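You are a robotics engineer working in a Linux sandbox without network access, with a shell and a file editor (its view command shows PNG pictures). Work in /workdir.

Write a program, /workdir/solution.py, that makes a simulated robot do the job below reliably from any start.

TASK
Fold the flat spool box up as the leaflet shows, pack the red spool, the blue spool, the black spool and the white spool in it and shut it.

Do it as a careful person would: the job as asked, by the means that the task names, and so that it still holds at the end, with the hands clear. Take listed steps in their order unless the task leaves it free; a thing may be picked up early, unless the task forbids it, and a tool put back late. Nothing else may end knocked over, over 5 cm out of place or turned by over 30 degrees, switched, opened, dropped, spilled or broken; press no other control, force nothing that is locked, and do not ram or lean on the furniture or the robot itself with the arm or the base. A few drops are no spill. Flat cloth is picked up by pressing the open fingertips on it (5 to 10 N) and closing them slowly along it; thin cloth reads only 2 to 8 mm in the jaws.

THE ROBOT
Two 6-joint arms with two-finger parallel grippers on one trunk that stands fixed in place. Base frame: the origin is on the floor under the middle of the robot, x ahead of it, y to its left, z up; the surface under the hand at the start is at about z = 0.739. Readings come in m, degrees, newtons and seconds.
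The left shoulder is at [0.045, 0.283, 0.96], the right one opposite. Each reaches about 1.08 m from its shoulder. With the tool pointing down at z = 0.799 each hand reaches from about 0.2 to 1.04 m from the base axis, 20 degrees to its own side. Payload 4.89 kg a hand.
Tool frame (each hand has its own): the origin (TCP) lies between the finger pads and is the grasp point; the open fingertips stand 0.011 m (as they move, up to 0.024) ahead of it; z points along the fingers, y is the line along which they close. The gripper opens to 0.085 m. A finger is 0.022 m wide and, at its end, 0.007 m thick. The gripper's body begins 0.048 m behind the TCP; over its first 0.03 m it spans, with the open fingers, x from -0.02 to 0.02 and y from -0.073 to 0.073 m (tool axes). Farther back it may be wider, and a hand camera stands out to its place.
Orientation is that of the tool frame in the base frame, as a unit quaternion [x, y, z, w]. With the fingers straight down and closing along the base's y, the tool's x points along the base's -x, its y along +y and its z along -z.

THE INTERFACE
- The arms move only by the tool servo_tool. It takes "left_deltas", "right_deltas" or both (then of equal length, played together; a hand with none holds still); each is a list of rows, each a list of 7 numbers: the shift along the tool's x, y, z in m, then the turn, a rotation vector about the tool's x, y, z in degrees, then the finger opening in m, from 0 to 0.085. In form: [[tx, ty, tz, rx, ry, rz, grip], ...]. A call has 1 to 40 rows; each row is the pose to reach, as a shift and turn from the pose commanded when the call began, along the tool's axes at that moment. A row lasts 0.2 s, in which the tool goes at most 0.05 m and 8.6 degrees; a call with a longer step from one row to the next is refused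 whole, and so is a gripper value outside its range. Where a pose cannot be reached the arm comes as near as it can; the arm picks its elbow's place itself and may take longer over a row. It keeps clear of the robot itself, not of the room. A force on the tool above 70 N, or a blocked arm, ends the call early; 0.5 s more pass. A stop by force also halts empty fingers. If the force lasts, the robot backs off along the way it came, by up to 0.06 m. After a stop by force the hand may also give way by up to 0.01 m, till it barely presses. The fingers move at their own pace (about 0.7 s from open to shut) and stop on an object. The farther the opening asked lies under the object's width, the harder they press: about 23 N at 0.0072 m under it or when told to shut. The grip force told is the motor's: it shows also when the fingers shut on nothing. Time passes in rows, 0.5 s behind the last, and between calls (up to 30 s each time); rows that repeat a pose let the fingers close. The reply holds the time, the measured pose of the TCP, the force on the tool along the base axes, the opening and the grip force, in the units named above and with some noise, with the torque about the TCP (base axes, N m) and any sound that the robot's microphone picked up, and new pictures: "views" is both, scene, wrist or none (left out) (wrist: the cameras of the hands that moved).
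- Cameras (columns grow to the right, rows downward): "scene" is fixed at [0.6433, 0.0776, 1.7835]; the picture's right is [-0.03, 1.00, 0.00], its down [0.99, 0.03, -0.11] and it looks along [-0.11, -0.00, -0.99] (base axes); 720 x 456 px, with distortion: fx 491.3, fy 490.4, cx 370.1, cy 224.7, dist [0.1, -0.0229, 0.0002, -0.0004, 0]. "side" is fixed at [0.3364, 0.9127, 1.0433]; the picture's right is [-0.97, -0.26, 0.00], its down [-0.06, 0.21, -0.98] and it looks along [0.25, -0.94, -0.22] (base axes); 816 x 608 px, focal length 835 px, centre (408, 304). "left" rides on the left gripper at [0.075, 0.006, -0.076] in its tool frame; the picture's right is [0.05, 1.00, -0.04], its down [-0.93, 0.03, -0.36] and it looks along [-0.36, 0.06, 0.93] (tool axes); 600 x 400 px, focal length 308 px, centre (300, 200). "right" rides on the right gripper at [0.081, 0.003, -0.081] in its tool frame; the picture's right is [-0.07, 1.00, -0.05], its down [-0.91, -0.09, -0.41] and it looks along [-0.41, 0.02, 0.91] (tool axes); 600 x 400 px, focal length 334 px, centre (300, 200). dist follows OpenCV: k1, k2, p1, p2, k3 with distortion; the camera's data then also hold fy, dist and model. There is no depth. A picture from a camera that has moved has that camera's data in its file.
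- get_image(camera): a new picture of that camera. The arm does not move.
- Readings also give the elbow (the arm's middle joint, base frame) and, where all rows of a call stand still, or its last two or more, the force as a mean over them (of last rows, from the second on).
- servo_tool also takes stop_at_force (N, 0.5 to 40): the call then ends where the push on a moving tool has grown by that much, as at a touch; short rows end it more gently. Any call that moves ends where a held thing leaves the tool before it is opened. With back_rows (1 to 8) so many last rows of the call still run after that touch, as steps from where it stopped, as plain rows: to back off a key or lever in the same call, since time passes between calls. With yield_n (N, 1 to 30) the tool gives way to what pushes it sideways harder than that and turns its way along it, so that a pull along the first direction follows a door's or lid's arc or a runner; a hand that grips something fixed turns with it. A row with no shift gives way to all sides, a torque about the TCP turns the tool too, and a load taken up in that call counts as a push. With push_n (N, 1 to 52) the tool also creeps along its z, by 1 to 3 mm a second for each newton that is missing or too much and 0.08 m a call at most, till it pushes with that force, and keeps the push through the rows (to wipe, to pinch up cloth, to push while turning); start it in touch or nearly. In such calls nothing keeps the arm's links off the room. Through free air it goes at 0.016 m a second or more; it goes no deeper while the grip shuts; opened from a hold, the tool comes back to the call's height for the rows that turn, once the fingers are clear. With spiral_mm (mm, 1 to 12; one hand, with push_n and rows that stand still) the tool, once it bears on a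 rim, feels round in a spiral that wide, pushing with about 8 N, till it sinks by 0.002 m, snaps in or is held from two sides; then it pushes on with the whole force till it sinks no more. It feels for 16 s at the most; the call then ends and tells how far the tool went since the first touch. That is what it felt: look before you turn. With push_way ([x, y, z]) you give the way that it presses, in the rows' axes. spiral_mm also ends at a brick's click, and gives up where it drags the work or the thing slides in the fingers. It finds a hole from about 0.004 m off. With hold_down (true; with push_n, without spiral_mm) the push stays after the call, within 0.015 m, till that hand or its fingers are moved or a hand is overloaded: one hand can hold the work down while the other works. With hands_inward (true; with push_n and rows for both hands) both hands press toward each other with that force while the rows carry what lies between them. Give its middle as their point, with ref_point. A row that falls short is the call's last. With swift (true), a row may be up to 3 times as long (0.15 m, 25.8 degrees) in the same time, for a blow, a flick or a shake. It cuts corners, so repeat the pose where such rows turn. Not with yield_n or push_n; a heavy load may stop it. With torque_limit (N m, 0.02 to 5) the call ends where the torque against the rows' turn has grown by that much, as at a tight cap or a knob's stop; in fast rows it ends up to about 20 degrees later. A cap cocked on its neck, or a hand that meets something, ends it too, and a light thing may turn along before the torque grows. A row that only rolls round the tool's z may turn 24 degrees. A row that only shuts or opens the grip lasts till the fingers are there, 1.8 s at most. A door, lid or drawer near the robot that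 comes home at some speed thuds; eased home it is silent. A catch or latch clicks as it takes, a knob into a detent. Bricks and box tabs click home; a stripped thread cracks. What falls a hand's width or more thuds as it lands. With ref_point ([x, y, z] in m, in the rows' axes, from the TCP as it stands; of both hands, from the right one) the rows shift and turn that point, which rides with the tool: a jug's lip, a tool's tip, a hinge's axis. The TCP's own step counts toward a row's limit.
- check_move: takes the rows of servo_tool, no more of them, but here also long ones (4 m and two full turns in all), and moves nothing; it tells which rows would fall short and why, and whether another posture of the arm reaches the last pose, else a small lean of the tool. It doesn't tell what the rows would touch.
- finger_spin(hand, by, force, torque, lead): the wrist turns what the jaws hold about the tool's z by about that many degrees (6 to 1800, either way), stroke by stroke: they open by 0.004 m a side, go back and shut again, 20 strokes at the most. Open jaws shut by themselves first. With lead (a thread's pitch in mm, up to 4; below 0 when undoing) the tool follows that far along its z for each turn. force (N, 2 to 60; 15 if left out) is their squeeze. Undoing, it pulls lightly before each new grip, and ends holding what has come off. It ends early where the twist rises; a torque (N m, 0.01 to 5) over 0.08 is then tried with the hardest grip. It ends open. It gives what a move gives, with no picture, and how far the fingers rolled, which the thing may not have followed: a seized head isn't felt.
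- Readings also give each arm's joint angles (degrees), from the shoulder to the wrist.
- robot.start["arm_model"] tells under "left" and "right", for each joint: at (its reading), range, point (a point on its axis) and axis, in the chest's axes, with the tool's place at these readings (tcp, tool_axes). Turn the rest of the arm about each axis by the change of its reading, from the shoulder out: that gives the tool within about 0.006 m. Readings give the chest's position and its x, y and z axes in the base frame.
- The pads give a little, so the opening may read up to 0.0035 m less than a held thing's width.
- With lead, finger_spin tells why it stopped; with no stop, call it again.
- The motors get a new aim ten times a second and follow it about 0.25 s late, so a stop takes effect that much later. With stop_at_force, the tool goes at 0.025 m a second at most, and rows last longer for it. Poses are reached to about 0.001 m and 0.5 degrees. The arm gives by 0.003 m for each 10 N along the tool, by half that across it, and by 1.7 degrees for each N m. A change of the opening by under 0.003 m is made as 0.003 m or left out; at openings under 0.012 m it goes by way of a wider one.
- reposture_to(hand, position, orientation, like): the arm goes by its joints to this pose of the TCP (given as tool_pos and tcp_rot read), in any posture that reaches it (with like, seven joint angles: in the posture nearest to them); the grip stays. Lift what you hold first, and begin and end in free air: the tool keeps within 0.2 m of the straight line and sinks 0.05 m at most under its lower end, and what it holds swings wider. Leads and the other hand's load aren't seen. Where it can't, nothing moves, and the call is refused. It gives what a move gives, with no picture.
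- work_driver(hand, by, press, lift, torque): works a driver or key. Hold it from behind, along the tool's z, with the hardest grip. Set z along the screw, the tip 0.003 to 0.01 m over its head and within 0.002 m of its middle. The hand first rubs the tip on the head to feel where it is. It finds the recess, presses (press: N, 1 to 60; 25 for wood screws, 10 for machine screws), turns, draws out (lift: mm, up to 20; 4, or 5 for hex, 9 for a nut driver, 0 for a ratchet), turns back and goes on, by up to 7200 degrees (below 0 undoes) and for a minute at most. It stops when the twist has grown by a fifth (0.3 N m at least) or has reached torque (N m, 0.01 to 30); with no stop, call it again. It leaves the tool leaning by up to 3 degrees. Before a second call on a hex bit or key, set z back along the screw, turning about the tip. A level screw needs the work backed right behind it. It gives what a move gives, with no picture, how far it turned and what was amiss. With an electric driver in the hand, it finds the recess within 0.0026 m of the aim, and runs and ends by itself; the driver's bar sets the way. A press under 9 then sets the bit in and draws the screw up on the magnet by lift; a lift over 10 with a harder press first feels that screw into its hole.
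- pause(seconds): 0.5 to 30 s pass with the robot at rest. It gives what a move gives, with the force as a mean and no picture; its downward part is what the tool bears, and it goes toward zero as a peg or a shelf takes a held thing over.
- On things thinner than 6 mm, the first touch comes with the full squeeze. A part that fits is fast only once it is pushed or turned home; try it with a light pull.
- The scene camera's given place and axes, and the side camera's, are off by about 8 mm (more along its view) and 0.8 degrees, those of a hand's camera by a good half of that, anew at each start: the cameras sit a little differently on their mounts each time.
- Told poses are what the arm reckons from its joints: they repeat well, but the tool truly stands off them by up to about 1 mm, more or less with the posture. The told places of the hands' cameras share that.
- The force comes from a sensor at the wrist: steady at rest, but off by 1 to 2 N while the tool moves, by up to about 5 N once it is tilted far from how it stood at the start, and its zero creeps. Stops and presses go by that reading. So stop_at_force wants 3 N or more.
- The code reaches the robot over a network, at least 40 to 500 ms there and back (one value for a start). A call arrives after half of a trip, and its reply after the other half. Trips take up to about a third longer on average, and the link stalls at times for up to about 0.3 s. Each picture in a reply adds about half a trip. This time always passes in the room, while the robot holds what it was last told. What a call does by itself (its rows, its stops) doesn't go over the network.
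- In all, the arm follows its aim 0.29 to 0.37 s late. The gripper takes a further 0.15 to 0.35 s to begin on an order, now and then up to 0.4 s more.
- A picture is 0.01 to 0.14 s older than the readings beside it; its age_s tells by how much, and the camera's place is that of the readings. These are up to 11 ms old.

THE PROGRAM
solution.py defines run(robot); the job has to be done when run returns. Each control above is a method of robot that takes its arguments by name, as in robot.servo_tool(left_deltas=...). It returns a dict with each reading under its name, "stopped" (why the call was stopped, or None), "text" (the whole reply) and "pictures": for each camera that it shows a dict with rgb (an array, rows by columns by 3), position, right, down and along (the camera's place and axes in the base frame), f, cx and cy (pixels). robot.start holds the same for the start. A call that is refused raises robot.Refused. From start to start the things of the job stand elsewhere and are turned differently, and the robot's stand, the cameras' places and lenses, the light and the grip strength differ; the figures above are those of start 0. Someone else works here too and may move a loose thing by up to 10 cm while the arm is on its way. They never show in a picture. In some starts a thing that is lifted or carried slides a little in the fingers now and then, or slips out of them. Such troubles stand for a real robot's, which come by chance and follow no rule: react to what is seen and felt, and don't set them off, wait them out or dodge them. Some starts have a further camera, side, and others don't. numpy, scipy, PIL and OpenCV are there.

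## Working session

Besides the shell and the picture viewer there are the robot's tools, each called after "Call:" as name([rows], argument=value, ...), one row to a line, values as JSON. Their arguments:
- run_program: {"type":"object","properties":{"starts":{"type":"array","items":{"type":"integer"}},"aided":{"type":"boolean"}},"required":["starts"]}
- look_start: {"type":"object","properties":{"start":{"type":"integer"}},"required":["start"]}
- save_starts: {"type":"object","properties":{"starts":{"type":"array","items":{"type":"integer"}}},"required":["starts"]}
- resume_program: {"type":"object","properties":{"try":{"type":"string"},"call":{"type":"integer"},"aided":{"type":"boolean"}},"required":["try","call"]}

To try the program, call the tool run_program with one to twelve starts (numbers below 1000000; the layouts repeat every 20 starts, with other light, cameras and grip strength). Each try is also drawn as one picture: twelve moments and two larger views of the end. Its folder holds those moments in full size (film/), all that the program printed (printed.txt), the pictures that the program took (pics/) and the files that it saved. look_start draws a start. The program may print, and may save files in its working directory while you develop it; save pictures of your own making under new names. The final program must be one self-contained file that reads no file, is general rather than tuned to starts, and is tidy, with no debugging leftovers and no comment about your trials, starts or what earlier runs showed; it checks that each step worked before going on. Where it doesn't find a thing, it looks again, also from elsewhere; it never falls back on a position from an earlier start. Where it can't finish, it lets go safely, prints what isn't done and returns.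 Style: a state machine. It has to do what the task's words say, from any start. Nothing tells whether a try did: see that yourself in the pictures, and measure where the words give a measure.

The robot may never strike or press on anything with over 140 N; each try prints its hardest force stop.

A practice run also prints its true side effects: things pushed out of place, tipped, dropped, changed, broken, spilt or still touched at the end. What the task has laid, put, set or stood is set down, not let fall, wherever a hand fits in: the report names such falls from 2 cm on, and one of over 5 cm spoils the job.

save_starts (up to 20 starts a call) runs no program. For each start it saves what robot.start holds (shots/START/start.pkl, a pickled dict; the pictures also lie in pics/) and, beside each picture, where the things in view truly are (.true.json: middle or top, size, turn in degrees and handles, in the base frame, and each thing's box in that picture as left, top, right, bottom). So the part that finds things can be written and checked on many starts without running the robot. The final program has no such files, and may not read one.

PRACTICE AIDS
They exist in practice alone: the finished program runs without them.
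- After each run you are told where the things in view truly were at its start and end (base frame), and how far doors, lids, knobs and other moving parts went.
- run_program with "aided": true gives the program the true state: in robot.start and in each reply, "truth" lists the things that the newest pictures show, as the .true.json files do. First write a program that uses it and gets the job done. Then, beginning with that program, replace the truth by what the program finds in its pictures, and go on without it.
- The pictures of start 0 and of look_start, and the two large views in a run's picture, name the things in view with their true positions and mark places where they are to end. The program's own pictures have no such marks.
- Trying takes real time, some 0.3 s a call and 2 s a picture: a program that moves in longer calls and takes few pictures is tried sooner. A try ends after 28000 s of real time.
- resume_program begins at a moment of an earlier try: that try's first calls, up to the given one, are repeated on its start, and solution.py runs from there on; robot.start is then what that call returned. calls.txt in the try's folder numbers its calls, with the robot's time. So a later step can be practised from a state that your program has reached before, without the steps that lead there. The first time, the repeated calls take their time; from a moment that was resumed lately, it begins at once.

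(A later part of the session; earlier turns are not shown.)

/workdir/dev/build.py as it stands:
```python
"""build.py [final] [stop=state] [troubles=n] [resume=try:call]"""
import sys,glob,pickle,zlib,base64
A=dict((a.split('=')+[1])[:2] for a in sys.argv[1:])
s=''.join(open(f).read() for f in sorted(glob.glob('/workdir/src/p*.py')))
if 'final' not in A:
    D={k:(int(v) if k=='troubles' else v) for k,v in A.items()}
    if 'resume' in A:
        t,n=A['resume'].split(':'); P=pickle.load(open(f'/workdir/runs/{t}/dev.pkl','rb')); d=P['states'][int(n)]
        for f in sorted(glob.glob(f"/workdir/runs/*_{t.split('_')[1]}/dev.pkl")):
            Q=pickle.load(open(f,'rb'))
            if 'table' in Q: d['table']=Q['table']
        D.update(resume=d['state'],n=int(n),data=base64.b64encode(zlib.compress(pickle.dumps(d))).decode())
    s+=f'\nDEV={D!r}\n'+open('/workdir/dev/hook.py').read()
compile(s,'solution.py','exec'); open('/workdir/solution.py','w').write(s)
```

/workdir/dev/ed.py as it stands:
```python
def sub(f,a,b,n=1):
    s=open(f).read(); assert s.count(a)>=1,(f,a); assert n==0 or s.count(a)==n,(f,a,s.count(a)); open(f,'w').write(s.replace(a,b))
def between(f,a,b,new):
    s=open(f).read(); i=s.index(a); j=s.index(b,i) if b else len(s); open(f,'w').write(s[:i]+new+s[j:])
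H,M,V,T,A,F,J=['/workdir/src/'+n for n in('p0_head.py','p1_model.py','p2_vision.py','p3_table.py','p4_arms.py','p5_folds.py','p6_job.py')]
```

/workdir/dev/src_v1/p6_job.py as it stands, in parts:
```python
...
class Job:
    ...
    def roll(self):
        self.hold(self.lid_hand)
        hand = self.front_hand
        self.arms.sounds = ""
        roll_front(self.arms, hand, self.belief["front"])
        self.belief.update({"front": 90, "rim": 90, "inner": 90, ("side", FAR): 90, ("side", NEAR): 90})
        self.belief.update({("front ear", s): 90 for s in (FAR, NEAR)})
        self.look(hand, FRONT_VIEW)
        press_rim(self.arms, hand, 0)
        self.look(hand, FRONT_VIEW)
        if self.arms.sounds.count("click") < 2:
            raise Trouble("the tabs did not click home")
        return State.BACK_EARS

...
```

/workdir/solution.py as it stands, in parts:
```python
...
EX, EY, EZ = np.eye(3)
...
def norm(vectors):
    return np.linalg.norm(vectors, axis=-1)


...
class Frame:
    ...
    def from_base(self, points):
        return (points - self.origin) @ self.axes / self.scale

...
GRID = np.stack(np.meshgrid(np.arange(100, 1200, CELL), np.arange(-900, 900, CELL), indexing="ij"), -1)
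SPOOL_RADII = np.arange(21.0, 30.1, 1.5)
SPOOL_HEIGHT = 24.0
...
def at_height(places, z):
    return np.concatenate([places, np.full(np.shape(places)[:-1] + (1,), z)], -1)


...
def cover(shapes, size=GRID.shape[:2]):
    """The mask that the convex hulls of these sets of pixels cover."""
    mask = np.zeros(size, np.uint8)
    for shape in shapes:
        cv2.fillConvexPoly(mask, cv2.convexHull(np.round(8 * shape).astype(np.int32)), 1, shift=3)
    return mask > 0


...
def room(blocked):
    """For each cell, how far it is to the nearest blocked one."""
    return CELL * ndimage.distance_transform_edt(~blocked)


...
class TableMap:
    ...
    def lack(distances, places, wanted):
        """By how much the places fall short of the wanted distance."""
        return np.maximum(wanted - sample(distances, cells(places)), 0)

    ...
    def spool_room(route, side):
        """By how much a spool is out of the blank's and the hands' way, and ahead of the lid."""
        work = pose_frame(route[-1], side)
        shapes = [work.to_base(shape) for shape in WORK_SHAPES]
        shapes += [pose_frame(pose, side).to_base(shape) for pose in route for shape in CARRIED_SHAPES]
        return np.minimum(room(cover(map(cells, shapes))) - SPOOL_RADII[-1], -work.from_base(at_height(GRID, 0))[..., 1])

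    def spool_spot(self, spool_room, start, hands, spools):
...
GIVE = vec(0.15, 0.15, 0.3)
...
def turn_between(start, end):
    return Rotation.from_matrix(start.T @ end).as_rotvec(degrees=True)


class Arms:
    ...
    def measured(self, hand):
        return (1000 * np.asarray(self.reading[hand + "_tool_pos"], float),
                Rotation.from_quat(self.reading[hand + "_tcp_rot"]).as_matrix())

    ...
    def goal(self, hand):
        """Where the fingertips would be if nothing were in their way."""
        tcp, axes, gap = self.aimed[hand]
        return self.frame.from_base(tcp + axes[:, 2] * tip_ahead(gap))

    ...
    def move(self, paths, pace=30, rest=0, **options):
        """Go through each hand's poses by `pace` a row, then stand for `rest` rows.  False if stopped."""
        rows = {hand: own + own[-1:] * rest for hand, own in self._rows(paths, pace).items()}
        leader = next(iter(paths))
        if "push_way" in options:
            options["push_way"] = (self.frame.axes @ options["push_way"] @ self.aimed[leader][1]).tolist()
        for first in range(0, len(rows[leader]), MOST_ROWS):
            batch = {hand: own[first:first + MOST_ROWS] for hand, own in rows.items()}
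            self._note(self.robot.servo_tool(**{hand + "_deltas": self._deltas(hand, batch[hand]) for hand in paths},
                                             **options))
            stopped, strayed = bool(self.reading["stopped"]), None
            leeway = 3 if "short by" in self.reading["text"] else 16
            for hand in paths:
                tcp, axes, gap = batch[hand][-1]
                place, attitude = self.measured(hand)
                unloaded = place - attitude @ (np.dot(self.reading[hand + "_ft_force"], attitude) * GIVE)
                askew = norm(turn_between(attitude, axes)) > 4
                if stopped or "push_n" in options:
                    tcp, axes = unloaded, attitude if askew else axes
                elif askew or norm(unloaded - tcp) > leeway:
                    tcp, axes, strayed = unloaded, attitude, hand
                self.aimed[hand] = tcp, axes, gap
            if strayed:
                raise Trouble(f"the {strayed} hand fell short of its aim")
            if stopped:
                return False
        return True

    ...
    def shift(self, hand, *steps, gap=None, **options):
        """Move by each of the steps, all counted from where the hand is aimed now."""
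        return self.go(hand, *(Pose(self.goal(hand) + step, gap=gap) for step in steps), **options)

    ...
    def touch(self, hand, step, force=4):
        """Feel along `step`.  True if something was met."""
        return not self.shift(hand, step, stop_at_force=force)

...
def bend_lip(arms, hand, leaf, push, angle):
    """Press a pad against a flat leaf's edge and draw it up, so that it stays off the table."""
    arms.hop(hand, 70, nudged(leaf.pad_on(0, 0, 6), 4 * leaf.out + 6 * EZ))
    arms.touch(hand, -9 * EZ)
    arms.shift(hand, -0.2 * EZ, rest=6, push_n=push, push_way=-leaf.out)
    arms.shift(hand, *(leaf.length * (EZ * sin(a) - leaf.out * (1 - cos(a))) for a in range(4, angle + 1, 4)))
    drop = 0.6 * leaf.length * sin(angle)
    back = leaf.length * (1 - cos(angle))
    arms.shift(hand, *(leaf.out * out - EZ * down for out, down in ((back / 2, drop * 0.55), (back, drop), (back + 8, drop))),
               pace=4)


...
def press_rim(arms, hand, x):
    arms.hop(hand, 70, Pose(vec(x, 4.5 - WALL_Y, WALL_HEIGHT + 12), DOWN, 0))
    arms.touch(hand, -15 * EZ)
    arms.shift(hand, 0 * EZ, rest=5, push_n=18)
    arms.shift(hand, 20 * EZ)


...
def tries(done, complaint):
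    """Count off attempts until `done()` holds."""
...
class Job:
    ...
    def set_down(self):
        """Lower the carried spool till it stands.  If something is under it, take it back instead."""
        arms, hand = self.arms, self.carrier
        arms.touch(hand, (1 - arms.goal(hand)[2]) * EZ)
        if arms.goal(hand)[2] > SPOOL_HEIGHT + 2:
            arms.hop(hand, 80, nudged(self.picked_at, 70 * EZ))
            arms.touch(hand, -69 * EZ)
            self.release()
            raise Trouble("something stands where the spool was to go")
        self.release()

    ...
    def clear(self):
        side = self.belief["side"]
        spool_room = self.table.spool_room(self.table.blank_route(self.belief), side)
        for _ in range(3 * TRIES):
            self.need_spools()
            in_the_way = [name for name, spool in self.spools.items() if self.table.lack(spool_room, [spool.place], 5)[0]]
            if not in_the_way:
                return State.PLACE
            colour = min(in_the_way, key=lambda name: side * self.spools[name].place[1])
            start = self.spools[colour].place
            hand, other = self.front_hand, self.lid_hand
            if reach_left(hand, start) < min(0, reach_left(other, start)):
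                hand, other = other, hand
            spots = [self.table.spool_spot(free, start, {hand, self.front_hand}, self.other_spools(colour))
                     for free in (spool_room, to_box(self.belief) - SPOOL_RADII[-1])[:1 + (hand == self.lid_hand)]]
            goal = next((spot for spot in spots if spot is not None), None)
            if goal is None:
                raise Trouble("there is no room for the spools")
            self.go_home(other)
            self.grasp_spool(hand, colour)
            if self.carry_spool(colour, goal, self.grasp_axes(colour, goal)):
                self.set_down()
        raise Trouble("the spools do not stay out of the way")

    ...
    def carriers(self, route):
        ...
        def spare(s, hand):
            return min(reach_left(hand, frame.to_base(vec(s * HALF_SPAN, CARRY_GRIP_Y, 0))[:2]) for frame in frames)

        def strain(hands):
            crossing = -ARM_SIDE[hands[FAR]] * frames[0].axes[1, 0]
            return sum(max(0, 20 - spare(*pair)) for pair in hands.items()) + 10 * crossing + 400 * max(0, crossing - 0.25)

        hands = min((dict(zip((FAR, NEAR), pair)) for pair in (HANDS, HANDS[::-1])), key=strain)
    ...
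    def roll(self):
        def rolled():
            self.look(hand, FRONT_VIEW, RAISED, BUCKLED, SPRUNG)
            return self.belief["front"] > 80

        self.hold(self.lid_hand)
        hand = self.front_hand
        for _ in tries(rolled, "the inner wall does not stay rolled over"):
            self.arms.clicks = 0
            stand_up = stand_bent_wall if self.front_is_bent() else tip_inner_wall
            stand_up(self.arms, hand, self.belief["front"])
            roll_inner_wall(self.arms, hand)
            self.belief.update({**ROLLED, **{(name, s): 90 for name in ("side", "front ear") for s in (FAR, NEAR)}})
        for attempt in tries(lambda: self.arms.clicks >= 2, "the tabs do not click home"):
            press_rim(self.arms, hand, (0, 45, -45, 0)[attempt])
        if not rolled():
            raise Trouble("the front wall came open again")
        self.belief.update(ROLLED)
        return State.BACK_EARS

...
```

```bash
cd /workdir && grep -n -B3 -A6 "short by" runs/043_start18/log.txt | cut -c1-360 | tail -30; grep -n -A4 "set_down.*left the tool" runs/04*/log.txt | cut -c1-240 | head -20
```

```text
330-330 776 lower_lid ser l[ 88.2 202.4 121.8] F[5.8 1.9 0.5] g0.0 r[-88.7 203.3 121.5] F[-3.6 0. -0.1] g0.0  
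331-331 785 lower_lid ser l[ 88.7 -42. 51.8] F[3.6 0.6 0.7] g0.0 r[-87.6 -41. 51. ] F[-2.9 -0.4 -0.4] g0.0  
332-332 786 lower_lid ser l[ 88.6 -42. 51.7] F[3.9 0.8 0.3] g0.0 r[-87.6 -41. 50.8] F[-3.3 -0.5 -0.5] g0.0  
333:333 788 lower_lid ser l[101.8 -41.4 50.7] F[1. 0.3 0.2] g0.0 r[-105.7 -40.7 51. ] F[ 0.7 -0.6 -1.4] g0.0  ['left hand out of reach, approached as far as the arm can: row 4 (row 4: joint 3 at its end (1 is at the shoulder); short by 0.004 m and 0.0 degrees)']
334-334 789 let_go ser l[ 808.3 -112.6 55.7] F[ 1. 0.2 -0.5] g12.2  
335:335 790 let_go ser l[ 809.1 -108.3 66.4] F[ 1.1 0.3 -0.7] g12.2  ['left hand out of reach, approached as far as the arm can: row 2 (row 2: joint 3 at its end (1 is at the shoulder); short by 0.012 m and 0.0 degrees)']
336-336 791 let_go ser r[ 599. -111.6 55.9] F[ 0.8 -0.2 -1.1] g12.2  
337-337 793 let_go ser r[ 587.4 -128. 112.1] F[ 0.5 -0.4 -1.6] g12.2  
338-338 799 go_home ser l[450.2 500. 298.9] F[ 1. 0.3 -0.3] g85.1 r[ 451.2 -500.4 299.9] F[0. 0.1 0. ] g85.1  
339-339 799 overview get  
340-340 801 overview ser l[660.5 381. 330.4] F[ 0.6 1.3 -0.5] g85.1 r[ 659.8 -378.7 329.9] F[-0.6 -0.9 -0.1] g85.1  
341-341 801 overview get  
runs/043_start18/log.txt:53:53 107 set_down ser r[ 907.9 -276.2 25.7] F[0. 0.3 0.1] g42.2 stopped in row 1 (right hand): the held thing left the tool; 
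runs/043_start18/log.txt-54-54 109 release ser r[ 907.8 -276.2 26. ] F[0. 0.3 0.3] g60.0  
runs/043_start18/log.txt-55-55 110 release ser r[ 907.7 -276. 80.2] F[-0.1 -0.2 -0.4] g60.0  
runs/043_start18/log.txt-56-56 115 go_home ser r[ 450. -500.3 300.1] F[0.2 0.6 0.1] g85.1  
runs/043_start18/log.txt-57-57 119 spot_spool ser l[708.3 434.9 98.9] F[ 0.5 -0.4 -0.4] g85.1  
```

```bash
cd /workdir && cat > /tmp/e.py <<'E'
exec(open('dev/ed.py').read())
sub(J,'''        for attempt in tries(lambda: self.arms.clicks >= 2, "the tabs do not click home"):
            press_rim(self.arms, hand, (0, 45, -45, 0)[attempt])
''','''        press_rim(self.arms, hand, 0)
        for attempt in tries(lambda: self.arms.clicks >= 2, "the tabs do not click home"):
            press_rim(self.arms, hand, 45 * (-1) ** attempt)
''')
sub(F,"arms.shift(hand, 0 * EZ, rest=5, push_n=18)","arms.shift(hand, 0 * EZ, rest=25, push_n=24)")
sub(A,'''            leeway = 3 if "short by" in self.reading["text"] else 16
            for hand in paths:
                tcp, axes, gap = batch[hand][-1]
                place, attitude = self.measured(hand)
                unloaded = place - attitude @ (np.dot(self.reading[hand + "_ft_force"], attitude) * GIVE)
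                askew = norm(turn_between(attitude, axes)) > 4
                if stopped or "push_n" in options:
                    tcp, axes = unloaded, attitude if askew else axes
                elif askew or norm(unloaded - tcp) > leeway:
                    tcp, axes, strayed = unloaded, attitude, hand
''','''            for hand in paths:
                tcp, axes, gap = batch[hand][-1]
                place, attitude = self.measured(hand)
                unloaded = place - attitude @ (np.dot(self.reading[hand + "_ft_force"], attitude) * GIVE)
                askew = norm(turn_between(attitude, axes)) > 4
                short = any(line.startswith(hand) and "short by" in line for line in self.reading["text"].splitlines())
                if stopped or "push_n" in options:
                    tcp, axes = unloaded, attitude if askew else axes
                elif askew or norm(unloaded - tcp) > (8 if short else 16):
                    tcp, axes, strayed = unloaded, attitude, hand
                elif short:
                    tcp, axes = unloaded, attitude
''')
sub(J,'''        arms.touch(hand, (1 - arms.goal(hand)[2]) * EZ)
        if arms.goal(hand)[2] > SPOOL_HEIGHT + 2:
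''','''        width = arms.gap(hand)
        arms.touch(hand, (1 - arms.goal(hand)[2]) * EZ)
        if arms.goal(hand)[2] > SPOOL_HEIGHT + 2 and arms.gap(hand) > width - 4:
''')
E
python3 /tmp/e.py; grep -ho "\['[a-z]* hand[^:]*:" runs/*/log.txt | sort | uniq -c; grep -h "short by" runs/*/log.txt | grep -v "hand out of reach" | cut -c1-300 | head; python3 dev/build.py final; awk 'length>120{print FILENAME": "FNR": "length}' solution.py; python3 -m pyflakes solution.py 2>&1 | head
```

```text
     34 ['left hand out of reach, approached as far as the arm can:
      3 ['right hand out of reach, approached as far as the arm can:
solution.py: 566: 121
solution.py: 805: 126
solution.py: 1358: 122
solution.py: 1391: 123
python3.13: No module named pyflakes
```

```bash
cd /workdir && cat > /tmp/e.py <<'E'
exec(open('dev/ed.py').read())
sub(T,'''        return np.minimum(room(cover(map(cells, shapes))) - SPOOL_RADII[-1], -work.from_base(at_height(GRID, 0))[..., 1])
''','''        ahead = -work.from_base(at_height(GRID, 0))[..., 1]
        return np.minimum(room(cover(map(cells, shapes))) - SPOOL_RADII[-1], ahead)
''')
sub(F,'''    arms.shift(hand, *(leaf.out * out - EZ * down for out, down in ((back / 2, drop * 0.55), (back, drop), (back + 8, drop))),
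               pace=4)
''','''    easing = (back / 2, drop * 0.55), (back, drop), (back + 8, drop)
    arms.shift(hand, *(leaf.out * out - EZ * down for out, down in easing), pace=4)
''')
sub(J,'''            in_the_way = [name for name, spool in self.spools.items() if self.table.lack(spool_room, [spool.place], 5)[0]]
''','''            in_the_way = [name for name in self.spools if self.table.lack(spool_room, [self.spools[name].place], 5)[0]]
''')
sub(J,'''            return sum(max(0, 20 - spare(*pair)) for pair in hands.items()) + 10 * crossing + 400 * max(0, crossing - 0.25)
''','''            stretch = sum(max(0, 20 - spare(*pair)) for pair in hands.items())
            return stretch + 10 * crossing + 400 * max(0, crossing - 0.25)
''')
E
python3 /tmp/e.py; python3 dev/build.py final; awk 'length>120{print FILENAME": "FNR": "length}' solution.py; rm -rf dev/src_v5; cp -r src dev/src_v5; ls runs | tail -5
```

```text
043_start13
043_start14
043_start15
043_start18
044_start11
```

Call:
run_program(starts=[100,101,102,103,104,105,106,107,108,109])

```text
start 100: the program ran to its end; ended at 760 s after 267 calls; force stops 0; side effects: none; picture: runs/045_start100/film.png
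truly, at the start (base frame, m): flat spool box middle [0.633, 0.008, 0.741], turned -13.0 degrees; red spool middle [0.571, 0.399, 0.751], turned -99.0 degrees; flat spool box inside top [0.633, 0.01, 0.742], turned -13.0 degrees; blue spool middle [0.74, -0.238, 0.751], turned 87.0 degrees; black spool middle [0.503, 0.286, 0.751], turned -131.0 degrees; white spool middle [0.525, -0.241, 0.751], turned -79.0 degrees; flat spool box inner wall middle [0.598, -0.139, 0.741], turned to 0.0 degrees (shut 90.0, open 0.0); flat spool box wall top middle [0.603, -0.117, 0.741], turned to 0.0 degrees (shut 90.0, open 0.0); flat spool box right front ear middle [0.707, -0.119, 0.741], turned to 0.0 degrees (shut 90.0, open 0.0); flat spool box front wall middle [0.609, -0.095, 0.741], turned to -0.0 degrees (shut 90.0, open 0.0); flat spool box lid flap middle [0.702, 0.304, 0.741], turned to 0.0 degrees (shut 90.0, open 0.0); flat spool box left lid wing middle [0.592, 0.234, 0.741], turned to 0.0 degrees (shut 90.0, open 0.0); flat spool box lid middle [0.68, 0.21, 0.741], turned to 0.0 degrees (shut 90.0, open 0.0); flat spool box left front ear middle [0.51, -0.073, 0.741], turned to 0.0 degrees (shut 90.0, open 0.0); flat spool box right lid wing middle [0.77, 0.192, 0.741], turned to 0.0 degrees (shut 90.0, open 0.0); flat spool box right side middle [0.732, -0.015, 0.741], turned to 0.0 degrees (shut 90.0, open 0.0)
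truly, at the end (base frame, m): flat spool box middle [0.627, -0.071, 0.741], turned -3.0 degrees; red spool middle [0.459, -0.347, 0.751], turned -84.0 degrees; flat spool box inside top [0.627, -0.069, 0.742], turned -3.0 degrees; blue spool middle [0.748, -0.28, 0.751], turned 86.0 degrees; black spool middle [0.537, -0.36, 0.751], turned -130.0 degrees; white spool middle [0.492, -0.28, 0.751], turned -79.0 degrees; flat spool box inner wall middle [0.619, -0.222, 0.741], turned to -0.0 degrees (shut 90.0, open 0.0)
truly, parts that move: flat spool box inner wall turns from 90 (shut) to 0 (open) degrees: 0 at the start, 0 to 0 on the way, -0 at the end; flat spool box wall top turns from 90 (shut) to 0 (open) degrees: 0 at the start, 0 to 0 on the way, -0 at the end; flat spool box right front ear turns from 90 (shut) to 0 (open) degrees: 0 at the start, 0 to 0 on the way, -0 at the end; flat spool box front wall turns from 90 (shut) to 0 (open) degrees: -0 at the start, -0 to -0 on the way, 0 at the end; flat spool box lid flap turns from 90 (shut) to 0 (open) degrees: 0 at the start, 0 to 0 on the way, 0 at the end; flat spool box left lid wing turns from 90 (shut) to 0 (open) degrees: 0 at the start, 0 to 0 on the way, 0 at the end; flat spool box lid turns from 90 (shut) to 0 (open) degrees: 0 at the start, 0 to 0.1 on the way, -0 at the end; flat spool box left front ear turns from 90 (shut) to 0 (open) degrees: 0 at the start, 0 to 0 on the way, -0 at the end
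While trying to fold the sides up: a side does not stay up
While trying to fold the sides up: a side does not stay up
While trying to fold the sides up: a side does not stay up
While trying to fold the sides up: a side does not stay up
Not done: fold the sides up; fold the front ears in; raise the front wall; roll the inner wall over and lock its tabs; fold the back ears in; raise the back wall; fold the lid's wings; fold the lid's flap; pack the spools; shut the lid

start 101: the program ran to its end; ended at 796 s after 333 calls; force stops 0; side effects: none; picture: runs/045_start101/film.png
truly, at the start (base frame, m): flat spool box middle [0.712, -0.035, 0.746], turned 22.0 degrees; red spool middle [0.678, -0.382, 0.756], turned 11.0 degrees; flat spool box inside top [0.711, -0.034, 0.748], turned 22.0 degrees; blue spool middle [0.66, 0.407, 0.756], turned -33.0 degrees; black spool middle [0.85, 0.394, 0.756], turned 96.0 degrees; white spool middle [0.915, -0.216, 0.756], turned -173.0 degrees; flat spool box left front ear middle [0.658, -0.172, 0.746], turned to 0.0 degrees (shut 90.0, open 0.0); flat spool box left side middle [0.618, -0.072, 0.746], turned to 0.0 degrees (shut 90.0, open 0.0); flat spool box inner wall middle [0.768, -0.176, 0.746], turned to 0.0 degrees (shut 90.0, open 0.0); flat spool box wall top middle [0.759, -0.155, 0.746], turned to 0.0 degrees (shut 90.0, open 0.0); flat spool box front wall middle [0.751, -0.134, 0.746], turned to -0.0 degrees (shut 90.0, open 0.0); flat spool box lid flap middle [0.6, 0.247, 0.746], turned to 0.0 degrees (shut 90.0, open 0.0); flat spool box left lid wing middle [0.549, 0.126, 0.746], turned to 0.0 degrees (shut 90.0, open 0.0); flat spool box lid middle [0.636, 0.158, 0.746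], turned to 0.0 degrees (shut 90.0, open 0.0); flat spool box left back ear middle [0.579, 0.026, 0.746], turned to 0.0 degrees (shut 90.0, open 0.0); flat spool box right lid wing middle [0.72, 0.194, 0.746], turned to 0.0 degrees (shut 90.0, open 0.0)
truly, at the end (base frame, m): flat spool box middle [0.697, -0.07, 0.746], turned -1.0 degrees; red spool middle [0.664, -0.034, 0.759], turned -36.0 degrees; flat spool box inside top [0.697, -0.068, 0.748], turned -1.0 degrees; blue spool middle [0.734, -0.033, 0.759], turned 10.0 degrees; black spool middle [0.665, -0.101, 0.759], turned 140.0 degrees; white spool middle [0.731, -0.105, 0.759], turned 141.0 degrees
truly, parts that move: flat spool box left front ear turns from 90 (shut) to 0 (open) degrees: 0 at the start, -27.9 to 142.9 on the way, 89.5 at the end; flat spool box left side turns from 90 (shut) to 0 (open) degrees: 0 at the start, 0 to 146.3 on the way, 88.9 at the end; flat spool box inner wall turns from 90 (shut) to 0 (open) degrees: 0 at the start, 0 to 101.7 on the way, 89.6 at the end; flat spool box wall top turns from 90 (shut) to 0 (open) degrees: 0 at the start, 0 to 98.6 on the way, 89.4 at the end; flat spool box front wall turns from 90 (shut) to 0 (open) degrees: -0 at the start, -0 to 91.2 on the way, 89.2 at the end; flat spool box lid flap turns from 90 (shut) to 0 (open) degrees: 0 at the start, 0 to 155.7 on the way, 92.8 at the end; flat spool box left lid wing turns from 90 (shut) to 0 (open) degrees: 0 at the start, 0 to 99.4 on the way, 86.9 at the end; flat spool box lid turns from 90 (shut) to 0 (open) degrees: 0 at the start, 0 to 90.3 on the way, 90.3 at the end
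The box is folded, packed and shut.

start 102: the program ran to its end; ended at 968 s after 356 calls; force stops 0; side effects: none; picture: runs/045_start102/film.png
truly, at the start (base frame, m): flat spool box middle [0.637, 0.029, 0.749], turned 168.0 degrees; red spool middle [0.757, -0.225, 0.76], turned 15.0 degrees; flat spool box inside top [0.637, 0.027, 0.75], turned 168.0 degrees; blue spool middle [0.772, -0.398, 0.76], turned -24.0 degrees; black spool middle [0.494, 0.359, 0.76], turned -44.0 degrees; white spool middle [0.647, 0.305, 0.76], turned 11.0 degrees; flat spool box lid middle [0.595, -0.174, 0.749], turned to 0.0 degrees (shut 90.0, open 0.0); flat spool box lid flap middle [0.576, -0.269, 0.749], turned to 0.0 degrees (shut 90.0, open 0.0); flat spool box left lid wing middle [0.685, -0.195, 0.749], turned to 0.0 degrees (shut 90.0, open 0.0); flat spool box right lid wing middle [0.505, -0.158, 0.749], turned to 0.0 degrees (shut 90.0, open 0.0); flat spool box inner wall middle [0.668, 0.177, 0.749], turned to 0.0 degrees (shut 90.0, open 0.0); flat spool box back wall middle [0.616, -0.075, 0.749], turned to -0.0 degrees (shut 90.0, open 0.0); flat spool box right front ear middle [0.56, 0.155, 0.749], turned to 0.0 degrees (shut 90.0, open 0.0); flat spool box wall top middle [0.664, 0.155, 0.749], turned to 0.0 degrees (shut 90.0, open 0.0); flat spool box left back ear middle [0.715, -0.095, 0.749], turned to 0.0 degrees (shut 90.0, open 0.0); flat spool box right back ear middle [0.517, -0.054, 0.749], turned to 0.0 degrees (shut 90.0, open 0.0)
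truly, at the end (base frame, m): flat spool box middle [0.627, 0.07, 0.749], turned -179.0 degrees; red spool middle [0.593, 0.032, 0.763], turned 55.0 degrees; flat spool box inside top [0.627, 0.068, 0.75], turned -179.0 degrees; blue spool middle [0.663, 0.033, 0.763], turned -67.0 degrees; black spool middle [0.593, 0.101, 0.763], turned -87.0 degrees; white spool middle [0.66, 0.104, 0.763], turned 57.0 degrees
truly, parts that move: flat spool box lid turns from 90 (shut) to 0 (open) degrees: 0 at the start, 0 to 90.3 on the way, 90.3 at the end; flat spool box lid flap turns from 90 (shut) to 0 (open) degrees: 0 at the start, 0 to 151.2 on the way, 90.4 at the end; flat spool box left lid wing turns from 90 (shut) to 0 (open) degrees: 0 at the start, 0 to 99.4 on the way, 86.9 at the end; flat spool box right lid wing turns from 90 (shut) to 0 (open) degrees: 0 at the start, 0 to 99.5 on the way, 86.9 at the end; flat spool box inner wall turns from 90 (shut) to 0 (open) degrees: 0 at the start, 0 to 102.2 on the way, 89.4 at the end; flat spool box back wall turns from 90 (shut) to 0 (open) degrees: -0 at the start, -0.1 to 90.6 on the way, 90.6 at the end; flat spool box right front ear turns from 90 (shut) to 0 (open) degrees: 0 at the start, -27.9 to 144.7 on the way, 89.5 at the end; flat spool box wall top turns from 90 (shut) to 0 (open) degrees: 0 at the start, 0 to 97.5 on the way, 89.5 at the end
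The red spool slipped out of the fingers.
The box is folded, packed and shut.

start 103: the program ran to its end; ended at 889 s after 329 calls; force stops 0; side effects: none; picture: runs/045_start103/film.png
truly, at the start (base frame, m): flat spool box middle [0.53, 0.004, 0.737], turned 15.0 degrees; red spool middle [0.594, 0.386, 0.748], turned 104.0 degrees; flat spool box inside top [0.529, 0.006, 0.738], turned 15.0 degrees; blue spool middle [0.809, -0.15, 0.748], turned 151.0 degrees; black spool middle [0.681, -0.221, 0.748], turned 6.0 degrees; white spool middle [0.702, 0.457, 0.748], turned 113.0 degrees; flat spool box inner wall middle [0.568, -0.143, 0.737], turned to 0.0 degrees (shut 90.0, open 0.0); flat spool box wall top middle [0.563, -0.121, 0.737], turned to 0.0 degrees (shut 90.0, open 0.0); flat spool box right front ear middle [0.655, -0.074, 0.737], turned to 0.0 degrees (shut 90.0, open 0.0); flat spool box front wall middle [0.557, -0.099, 0.737], turned to -0.0 degrees (shut 90.0, open 0.0); flat spool box left front ear middle [0.46, -0.126, 0.737], turned to 0.0 degrees (shut 90.0, open 0.0); flat spool box right side middle [0.628, 0.03, 0.737], turned to 0.0 degrees (shut 90.0, open 0.0); flat spool box right lid wing middle [0.565, 0.23, 0.737], turned to 0.0 degrees (shut 90.0, open 0.0); flat spool box lid flap middle [0.452, 0.298, 0.737], turned to 0.0 degrees (shut 90.0, open 0.0); flat spool box left side middle [0.432, -0.022, 0.737], turned to 0.0 degrees (shut 90.0, open 0.0); flat spool box lid middle [0.477, 0.204, 0.737], turned to 0.0 degrees (shut 90.0, open 0.0)
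truly, at the end (base frame, m): flat spool box middle [0.626, -0.07, 0.737], turned -1.0 degrees; red spool middle [0.592, -0.032, 0.751], turned 13.0 degrees; flat spool box inside top [0.626, -0.068, 0.738], turned -1.0 degrees; blue spool middle [0.662, -0.032, 0.751], turned -165.0 degrees; black spool middle [0.591, -0.101, 0.751], turned 50.0 degrees; white spool middle [0.66, -0.103, 0.751], turned 97.0 degrees
truly, parts that move: flat spool box inner wall turns from 90 (shut) to 0 (open) degrees: 0 at the start, 0 to 109.3 on the way, 92.3 at the end; flat spool box wall top turns from 90 (shut) to 0 (open) degrees: 0 at the start, 0 to 98.6 on the way, 86.6 at the end; flat spool box right front ear turns from 90 (shut) to 0 (open) degrees: 0 at the start, -27.9 to 141.1 on the way, 89.5 at the end; flat spool box front wall turns from 90 (shut) to 0 (open) degrees: -0 at the start, -0 to 91.1 on the way, 89.2 at the end; flat spool box left front ear turns from 90 (shut) to 0 (open) degrees: 0 at the start, -29.7 to 143.5 on the way, 89.5 at the end; flat spool box right side turns from 90 (shut) to 0 (open) degrees: 0 at the start, 0 to 146.3 on the way, 88.9 at the end; flat spool box right lid wing turns from 90 (shut) to 0 (open) degrees: 0 at the start, 0 to 99.3 on the way, 86.9 at the end; flat spool box lid flap turns from 90 (shut) to 0 (open) degrees: 0 at the start, 0 to 154.1 on the way, 92 at the end
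The box is folded, packed and shut.

start 104: the program ran to its end; ended at 869 s after 364 calls; force stops 0; side effects: none; picture: runs/045_start104/film.png
truly, at the start (base frame, m): flat spool box middle [0.733, 0.007, 0.736], turned 148.0 degrees; red spool middle [0.822, -0.252, 0.747], turned 25.0 degrees; flat spool box inside top [0.732, 0.005, 0.737], turned 148.0 degrees; blue spool middle [0.687, 0.267, 0.747], turned 88.0 degrees; black spool middle [0.71, -0.35, 0.747], turned 42.0 degrees; white spool middle [0.846, 0.189, 0.747], turned 62.0 degrees; flat spool box lid flap middle [0.574, -0.252, 0.736], turned to 0.0 degrees (shut 90.0, open 0.0); flat spool box left lid wing middle [0.701, -0.22, 0.736], turned to 0.0 degrees (shut 90.0, open 0.0); flat spool box lid middle [0.624, -0.17, 0.736], turned to 0.0 degrees (shut 90.0, open 0.0); flat spool box right lid wing middle [0.545, -0.124, 0.736], turned to 0.0 degrees (shut 90.0, open 0.0); flat spool box back wall middle [0.677, -0.084, 0.736], turned to -0.0 degrees (shut 90.0, open 0.0); flat spool box left back ear middle [0.763, -0.136, 0.736], turned to 0.0 degrees (shut 90.0, open 0.0); flat spool box right front ear middle [0.703, 0.151, 0.736], turned to 0.0 degrees (shut 90.0, open 0.0); flat spool box right back ear middle [0.592, -0.03, 0.736], turned to 0.0 degrees (shut 90.0, open 0.0); flat spool box right side middle [0.647, 0.06, 0.736], turned to 0.0 degrees (shut 90.0, open 0.0); flat spool box left side middle [0.819, -0.046, 0.736], turned to 0.0 degrees (shut 90.0, open 0.0)
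truly, at the end (base frame, m): flat spool box middle [0.707, 0.07, 0.736], turned -178.0 degrees; red spool middle [0.675, 0.033, 0.75], turned 71.0 degrees; flat spool box inside top [0.707, 0.068, 0.737], turned -178.0 degrees; blue spool middle [0.744, 0.034, 0.75], turned 44.0 degrees; black spool middle [0.675, 0.101, 0.75], turned 2.0 degrees; white spool middle [0.742, 0.105, 0.75], turned 109.0 degrees
truly, parts that move: flat spool box lid flap turns from 90 (shut) to 0 (open) degrees: 0 at the start, 0 to 149.1 on the way, 90.2 at the end; flat spool box left lid wing turns from 90 (shut) to 0 (open) degrees: 0 at the start, -0.1 to 98.8 on the way, 86.9 at the end; flat spool box lid turns from 90 (shut) to 0 (open) degrees: 0 at the start, 0 to 90.2 on the way, 90.2 at the end; flat spool box right lid wing turns from 90 (shut) to 0 (open) degrees: 0 at the start, 0 to 100.1 on the way, 86.9 at the end; flat spool box back wall turns from 90 (shut) to 0 (open) degrees: -0 at the start, -0.1 to 90.6 on the way, 90.6 at the end; flat spool box left back ear turns from 90 (shut) to 0 (open) degrees: 0 at the start, -18.6 to 142.5 on the way, 90 at the end; flat spool box right front ear turns from 90 (shut) to 0 (open) degrees: 0 at the start, -27.9 to 143.4 on the way, 89.5 at the end; flat spool box right back ear turns from 90 (shut) to 0 (open) degrees: 0 at the start, -27.9 to 145 on the way, 90 at the end
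The box is folded, packed and shut.

start 105: the program ran to its end; ended at 912 s after 351 calls; force stops 0; side effects: none; picture: runs/045_start105/film.png
truly, at the start (base frame, m): flat spool box middle [0.621, 0.051, 0.744], turned 52.0 degrees; red spool middle [0.614, -0.256, 0.754], turned -16.0 degrees; flat spool box inside top [0.619, 0.052, 0.745], turned 52.0 degrees; blue spool middle [0.558, 0.622, 0.754], turned 150.0 degrees; black spool middle [0.706, -0.259, 0.754], turned -30.0 degrees; white spool middle [0.499, 0.484, 0.754], turned 103.0 degrees; flat spool box left side middle [0.559, -0.029, 0.744], turned to 0.0 degrees (shut 90.0, open 0.0); flat spool box left front ear middle [0.644, -0.094, 0.744], turned to 0.0 degrees (shut 90.0, open 0.0); flat spool box right lid wing middle [0.511, 0.252, 0.744], turned to 0.0 degrees (shut 90.0, open 0.0); flat spool box right back ear middle [0.599, 0.196, 0.744], turned to 0.0 degrees (shut 90.0, open 0.0); flat spool box left back ear middle [0.476, 0.036, 0.744], turned to 0.0 degrees (shut 90.0, open 0.0); flat spool box front wall middle [0.705, -0.014, 0.744], turned to -0.0 degrees (shut 90.0, open 0.0); flat spool box wall top middle [0.723, -0.028, 0.744], turned to 0.0 degrees (shut 90.0, open 0.0); flat spool box inner wall middle [0.741, -0.041, 0.744], turned to 0.0 degrees (shut 90.0, open 0.0); flat spool box lid middle [0.457, 0.178, 0.744], turned to -0.0 degrees (shut 90.0, open 0.0); flat spool box lid flap middle [0.38, 0.237, 0.744], turned to 0.0 degrees (shut 90.0, open 0.0)
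truly, at the end (base frame, m): flat spool box middle [0.627, -0.069, 0.744], turned -1.0 degrees; red spool middle [0.594, -0.033, 0.757], turned -62.0 degrees; flat spool box inside top [0.627, -0.068, 0.745], turned -1.0 degrees; blue spool middle [0.663, -0.032, 0.757], turned -166.0 degrees; black spool middle [0.594, -0.1, 0.757], turned 14.0 degrees; white spool middle [0.662, -0.104, 0.757], turned 57.0 degrees
truly, parts that move: flat spool box left side turns from 90 (shut) to 0 (open) degrees: 0 at the start, 0 to 148.1 on the way, 89 at the end; flat spool box left front ear turns from 90 (shut) to 0 (open) degrees: 0 at the start, -35.6 to 141.8 on the way, 89.5 at the end; flat spool box right lid wing turns from 90 (shut) to 0 (open) degrees: 0 at the start, 0 to 99.5 on the way, 86.9 at the end; flat spool box right back ear turns from 90 (shut) to 0 (open) degrees: 0 at the start, -22.1 to 143.8 on the way, 90 at the end; flat spool box left back ear turns from 90 (shut) to 0 (open) degrees: 0 at the start, -35.6 to 145.4 on the way, 90 at the end; flat spool box front wall turns from 90 (shut) to 0 (open) degrees: -0 at the start, -0 to 91.1 on the way, 89.2 at the end; flat spool box wall top turns from 90 (shut) to 0 (open) degrees: 0 at the start, 0 to 98.5 on the way, 89.4 at the end; flat spool box inner wall turns from 90 (shut) to 0 (open) degrees: 0 at the start, 0 to 101.5 on the way, 89.6 at the end
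The box is folded, packed and shut.

start 106: the program ran to its end; ended at 932 s after 358 calls; force stops 0; side effects: none; picture: runs/045_start106/film.png
truly, at the start (base frame, m): flat spool box middle [0.648, 0.012, 0.736], turned 11.0 degrees; red spool middle [0.862, 0.397, 0.747], turned 154.0 degrees; flat spool box inside top [0.648, 0.014, 0.737], turned 11.0 degrees; blue spool middle [0.805, -0.314, 0.747], turned -171.0 degrees; black spool middle [0.733, 0.516, 0.747], turned -47.0 degrees; white spool middle [0.655, -0.246, 0.747], turned 128.0 degrees; flat spool box right lid wing middle [0.7, 0.235, 0.736], turned to 0.0 degrees (shut 90.0, open 0.0); flat spool box lid flap middle [0.592, 0.311, 0.736], turned to 0.0 degrees (shut 90.0, open 0.0); flat spool box lid middle [0.61, 0.216, 0.736], turned to 0.0 degrees (shut 90.0, open 0.0); flat spool box right back ear middle [0.728, 0.134, 0.736], turned to 0.0 degrees (shut 90.0, open 0.0); flat spool box left lid wing middle [0.519, 0.202, 0.736], turned to 0.0 degrees (shut 90.0, open 0.0); flat spool box back wall middle [0.628, 0.117, 0.736], turned to -0.0 degrees (shut 90.0, open 0.0); flat spool box left front ear middle [0.568, -0.112, 0.736], turned to 0.0 degrees (shut 90.0, open 0.0); flat spool box inner wall middle [0.676, -0.137, 0.736], turned to 0.0 degrees (shut 90.0, open 0.0); flat spool box wall top middle [0.671, -0.115, 0.736], turned to 0.0 degrees (shut 90.0, open 0.0); flat spool box front wall middle [0.667, -0.092, 0.736], turned to -0.0 degrees (shut 90.0, open 0.0)
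truly, at the end (base frame, m): flat spool box middle [0.638, -0.071, 0.736], turned -1.0 degrees; red spool middle [0.604, -0.032, 0.75], turned 124.0 degrees; flat spool box inside top [0.638, -0.069, 0.737], turned -1.0 degrees; blue spool middle [0.674, -0.034, 0.75], turned -128.0 degrees; black spool middle [0.605, -0.099, 0.75], turned -19.0 degrees; white spool middle [0.673, -0.104, 0.75], turned 81.0 degrees
truly, parts that move: flat spool box right lid wing turns from 90 (shut) to 0 (open) degrees: 0 at the start, -0.1 to 99.3 on the way, 86.9 at the end; flat spool box lid flap turns from 90 (shut) to 0 (open) degrees: 0 at the start, 0 to 151.5 on the way, 90.4 at the end; flat spool box lid turns from 90 (shut) to 0 (open) degrees: 0 at the start, 0 to 90 on the way, 90 at the end; flat spool box right back ear turns from 90 (shut) to 0 (open) degrees: 0 at the start, -21.5 to 142.9 on the way, 90 at the end; flat spool box left lid wing turns from 90 (shut) to 0 (open) degrees: 0 at the start, 0 to 99.8 on the way, 86.9 at the end; flat spool box back wall turns from 90 (shut) to 0 (open) degrees: -0 at the start, -0.1 to 90.6 on the way, 90.6 at the end; flat spool box left front ear turns from 90 (shut) to 0 (open) degrees: 0 at the start, -34.6 to 142.6 on the way, 89.5 at the end; flat spool box inner wall turns from 90 (shut) to 0 (open) degrees: 0 at the start, 0 to 100.7 on the way, 89.5 at the end
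While trying to move the spools out of the way: the black spool is not where it was
The box is folded, packed and shut.

start 107: the program ran to its end; ended at 876 s after 342 calls; force stops 0; side effects: none; picture: runs/045_start107/film.png
truly, at the start (base frame, m): flat spool box middle [0.677, -0.178, 0.733], turned 112.0 degrees; red spool middle [0.758, -0.368, 0.744], turned -72.0 degrees; flat spool box inside top [0.675, -0.178, 0.735], turned 112.0 degrees; blue spool middle [0.685, 0.172, 0.744], turned 78.0 degrees; black spool middle [0.638, -0.552, 0.744], turned 132.0 degrees; white spool middle [0.566, 0.15, 0.744], turned -107.0 degrees; flat spool box left back ear middle [0.617, -0.311, 0.733], turned to 0.0 degrees (shut 90.0, open 0.0); flat spool box left lid wing middle [0.516, -0.341, 0.733], turned to 0.0 degrees (shut 90.0, open 0.0); flat spool box left side middle [0.715, -0.272, 0.733], turned to -0.0 degrees (shut 90.0, open 0.0); flat spool box back wall middle [0.578, -0.217, 0.733], turned to -0.0 degrees (shut 90.0, open 0.0); flat spool box lid middle [0.485, -0.255, 0.733], turned to -0.0 degrees (shut 90.0, open 0.0); flat spool box lid flap middle [0.395, -0.291, 0.733], turned to -0.0 degrees (shut 90.0, open 0.0); flat spool box left front ear middle [0.814, -0.231, 0.733], turned to -0.0 degrees (shut 90.0, open 0.0); flat spool box right side middle [0.639, -0.084, 0.733], turned to 0.0 degrees (shut 90.0, open 0.0); flat spool box right back ear middle [0.541, -0.124, 0.733], turned to 0.0 degrees (shut 90.0, open 0.0); flat spool box right front ear middle [0.739, -0.044, 0.733], turned to 0.0 degrees (shut 90.0, open 0.0)
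truly, at the end (base frame, m): flat spool box middle [0.678, 0.07, 0.733], turned -179.0 degrees; red spool middle [0.644, 0.032, 0.747], turned -25.0 degrees; flat spool box inside top [0.678, 0.069, 0.735], turned -179.0 degrees; blue spool middle [0.713, 0.034, 0.747], turned 33.0 degrees; black spool middle [0.644, 0.102, 0.747], turned 87.0 degrees; white spool middle [0.711, 0.102, 0.747], turned -61.0 degrees
truly, parts that move: flat spool box left back ear turns from 90 (shut) to 0 (open) degrees: 0 at the start, -27.9 to 144.1 on the way, 90 at the end; flat spool box left lid wing turns from 90 (shut) to 0 (open) degrees: 0 at the start, 0 to 99.9 on the way, 86.9 at the end; flat spool box left side turns from 90 (shut) to 0 (open) degrees: -0 at the start, -0 to 146.2 on the way, 89.1 at the end; flat spool box back wall turns from 90 (shut) to 0 (open) degrees: -0 at the start, -0.6 to 90.6 on the way, 90.6 at the end; flat spool box lid turns from 90 (shut) to 0 (open) degrees: -0 at the start, -0 to 90.1 on the way, 90.1 at the end; flat spool box lid flap turns from 90 (shut) to 0 (open) degrees: -0 at the start, -0 to 155 on the way, 92.5 at the end; flat spool box left front ear turns from 90 (shut) to 0 (open) degrees: -0 at the start, -27.9 to 143.1 on the way, 89.5 at the end; flat spool box right side turns from 90 (shut) to 0 (open) degrees: 0 at the start, 0 to 150.1 on the way, 89.9 at the end
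The box is folded, packed and shut.

start 108: the program ran to its end; ended at 876 s after 320 calls; force stops 0; side effects: none; picture: runs/045_start108/film.png
truly, at the start (base frame, m): flat spool box middle [0.665, -0.031, 0.733], turned 36.0 degrees; red spool middle [0.662, -0.301, 0.744], turned 128.0 degrees; flat spool box inside top [0.664, -0.029, 0.735], turned 36.0 degrees; blue spool middle [0.778, -0.37, 0.744], turned 89.0 degrees; black spool middle [0.573, 0.493, 0.744], turned 43.0 degrees; white spool middle [0.518, 0.33, 0.744], turned -134.0 degrees; flat spool box lid flap middle [0.487, 0.216, 0.733], turned to 0.0 degrees (shut 90.0, open 0.0); flat spool box lid middle [0.544, 0.138, 0.733], turned to 0.0 degrees (shut 90.0, open 0.0); flat spool box right lid wing middle [0.617, 0.193, 0.733], turned to 0.0 degrees (shut 90.0, open 0.0); flat spool box left front ear middle [0.646, -0.177, 0.733], turned to 0.0 degrees (shut 90.0, open 0.0); flat spool box left lid wing middle [0.468, 0.086, 0.733], turned to 0.0 degrees (shut 90.0, open 0.0); flat spool box back wall middle [0.603, 0.056, 0.733], turned to -0.0 degrees (shut 90.0, open 0.0); flat spool box left side middle [0.583, -0.09, 0.733], turned to 0.0 degrees (shut 90.0, open 0.0); flat spool box wall top middle [0.74, -0.136, 0.733], turned to 0.0 degrees (shut 90.0, open 0.0); flat spool box front wall middle [0.727, -0.117, 0.733], turned to -0.0 degrees (shut 90.0, open 0.0); flat spool box right back ear middle [0.685, 0.114, 0.733], turned to 0.0 degrees (shut 90.0, open 0.0)
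truly, at the end (base frame, m): flat spool box middle [0.627, -0.069, 0.733], turned -1.0 degrees; red spool middle [0.595, -0.032, 0.747], turned 82.0 degrees; flat spool box inside top [0.627, -0.067, 0.735], turned -1.0 degrees; blue spool middle [0.666, -0.033, 0.747], turned 132.0 degrees; black spool middle [0.593, -0.102, 0.747], turned 87.0 degrees; white spool middle [0.663, -0.104, 0.747], turned -178.0 degrees
truly, parts that move: flat spool box lid flap turns from 90 (shut) to 0 (open) degrees: 0 at the start, 0 to 156 on the way, 93.1 at the end; flat spool box lid turns from 90 (shut) to 0 (open) degrees: 0 at the start, -1.2 to 90.3 on the way, 90.3 at the end; flat spool box right lid wing turns from 90 (shut) to 0 (open) degrees: 0 at the start, 0 to 99.5 on the way, 86.9 at the end; flat spool box left front ear turns from 90 (shut) to 0 (open) degrees: 0 at the start, -34.7 to 141.8 on the way, 89.5 at the end; flat spool box left lid wing turns from 90 (shut) to 0 (open) degrees: 0 at the start, 0 to 100.4 on the way, 86.9 at the end; flat spool box back wall turns from 90 (shut) to 0 (open) degrees: -0 at the start, -0.1 to 90.6 on the way, 90.6 at the end; flat spool box left side turns from 90 (shut) to 0 (open) degrees: 0 at the start, 0 to 147.9 on the way, 89 at the end; flat spool box wall top turns from 90 (shut) to 0 (open) degrees: 0 at the start, 0 to 98.4 on the way, 90.5 at the end
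The box is folded, packed and shut.

start 109: the program ran to its end; ended at 843 s after 345 calls; force stops 0; side effects: none; picture: runs/045_start109/film.png
truly, at the start (base frame, m): flat spool box middle [0.564, -0.079, 0.744], turned 9.0 degrees; red spool middle [0.506, 0.275, 0.755], turned 18.0 degrees; flat spool box inside top [0.564, -0.077, 0.746], turned 9.0 degrees; blue spool middle [0.5, -0.298, 0.755], turned -93.0 degrees; black spool middle [0.634, 0.337, 0.755], turned -100.0 degrees; white spool middle [0.605, -0.322, 0.755], turned -64.0 degrees; flat spool box inner wall middle [0.589, -0.229, 0.744], turned to 0.0 degrees (shut 90.0, open 0.0); flat spool box right lid wing middle [0.621, 0.143, 0.744], turned to 0.0 degrees (shut 90.0, open 0.0); flat spool box wall top middle [0.585, -0.206, 0.744], turned to 0.0 degrees (shut 90.0, open 0.0); flat spool box right front ear middle [0.681, -0.169, 0.744], turned to 0.0 degrees (shut 90.0, open 0.0); flat spool box lid flap middle [0.516, 0.221, 0.744], turned to 0.0 degrees (shut 90.0, open 0.0); flat spool box front wall middle [0.582, -0.184, 0.744], turned to -0.0 degrees (shut 90.0, open 0.0); flat spool box lid middle [0.531, 0.126, 0.744], turned to 0.0 degrees (shut 90.0, open 0.0); flat spool box left front ear middle [0.482, -0.201, 0.744], turned to 0.0 degrees (shut 90.0, open 0.0); flat spool box right back ear middle [0.647, 0.041, 0.744], turned to 0.0 degrees (shut 90.0, open 0.0); flat spool box right side middle [0.664, -0.063, 0.744], turned to 0.0 degrees (shut 90.0, open 0.0)
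truly, at the end (base frame, m): flat spool box middle [0.626, -0.068, 0.744], turned -1.0 degrees; red spool middle [0.593, -0.033, 0.758], turned -27.0 degrees; flat spool box inside top [0.627, -0.066, 0.746], turned -1.0 degrees; blue spool middle [0.663, -0.031, 0.758], turned -49.0 degrees; black spool middle [0.594, -0.099, 0.758], turned -54.0 degrees; white spool middle [0.661, -0.103, 0.758], turned -110.0 degrees
truly, parts that move: flat spool box inner wall turns from 90 (shut) to 0 (open) degrees: 0 at the start, 0 to 100.3 on the way, 90.6 at the end; flat spool box right lid wing turns from 90 (shut) to 0 (open) degrees: 0 at the start, 0 to 99.3 on the way, 86.9 at the end; flat spool box wall top turns from 90 (shut) to 0 (open) degrees: 0 at the start, 0 to 96.9 on the way, 88.4 at the end; flat spool box right front ear turns from 90 (shut) to 0 (open) degrees: 0 at the start, -22.9 to 142.6 on the way, 89.5 at the end; flat spool box lid flap turns from 90 (shut) to 0 (open) degrees: 0 at the start, 0 to 154.3 on the way, 92 at the end; flat spool box front wall turns from 90 (shut) to 0 (open) degrees: -0 at the start, -0 to 91.3 on the way, 89.2 at the end; flat spool box lid turns from 90 (shut) to 0 (open) degrees: 0 at the start, 0 to 90.2 on the way, 90.2 at the end; flat spool box left front ear turns from 90 (shut) to 0 (open) degrees: 0 at the start, -30.7 to 141.5 on the way, 89.5 at the end
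The box is folded, packed and shut.
```

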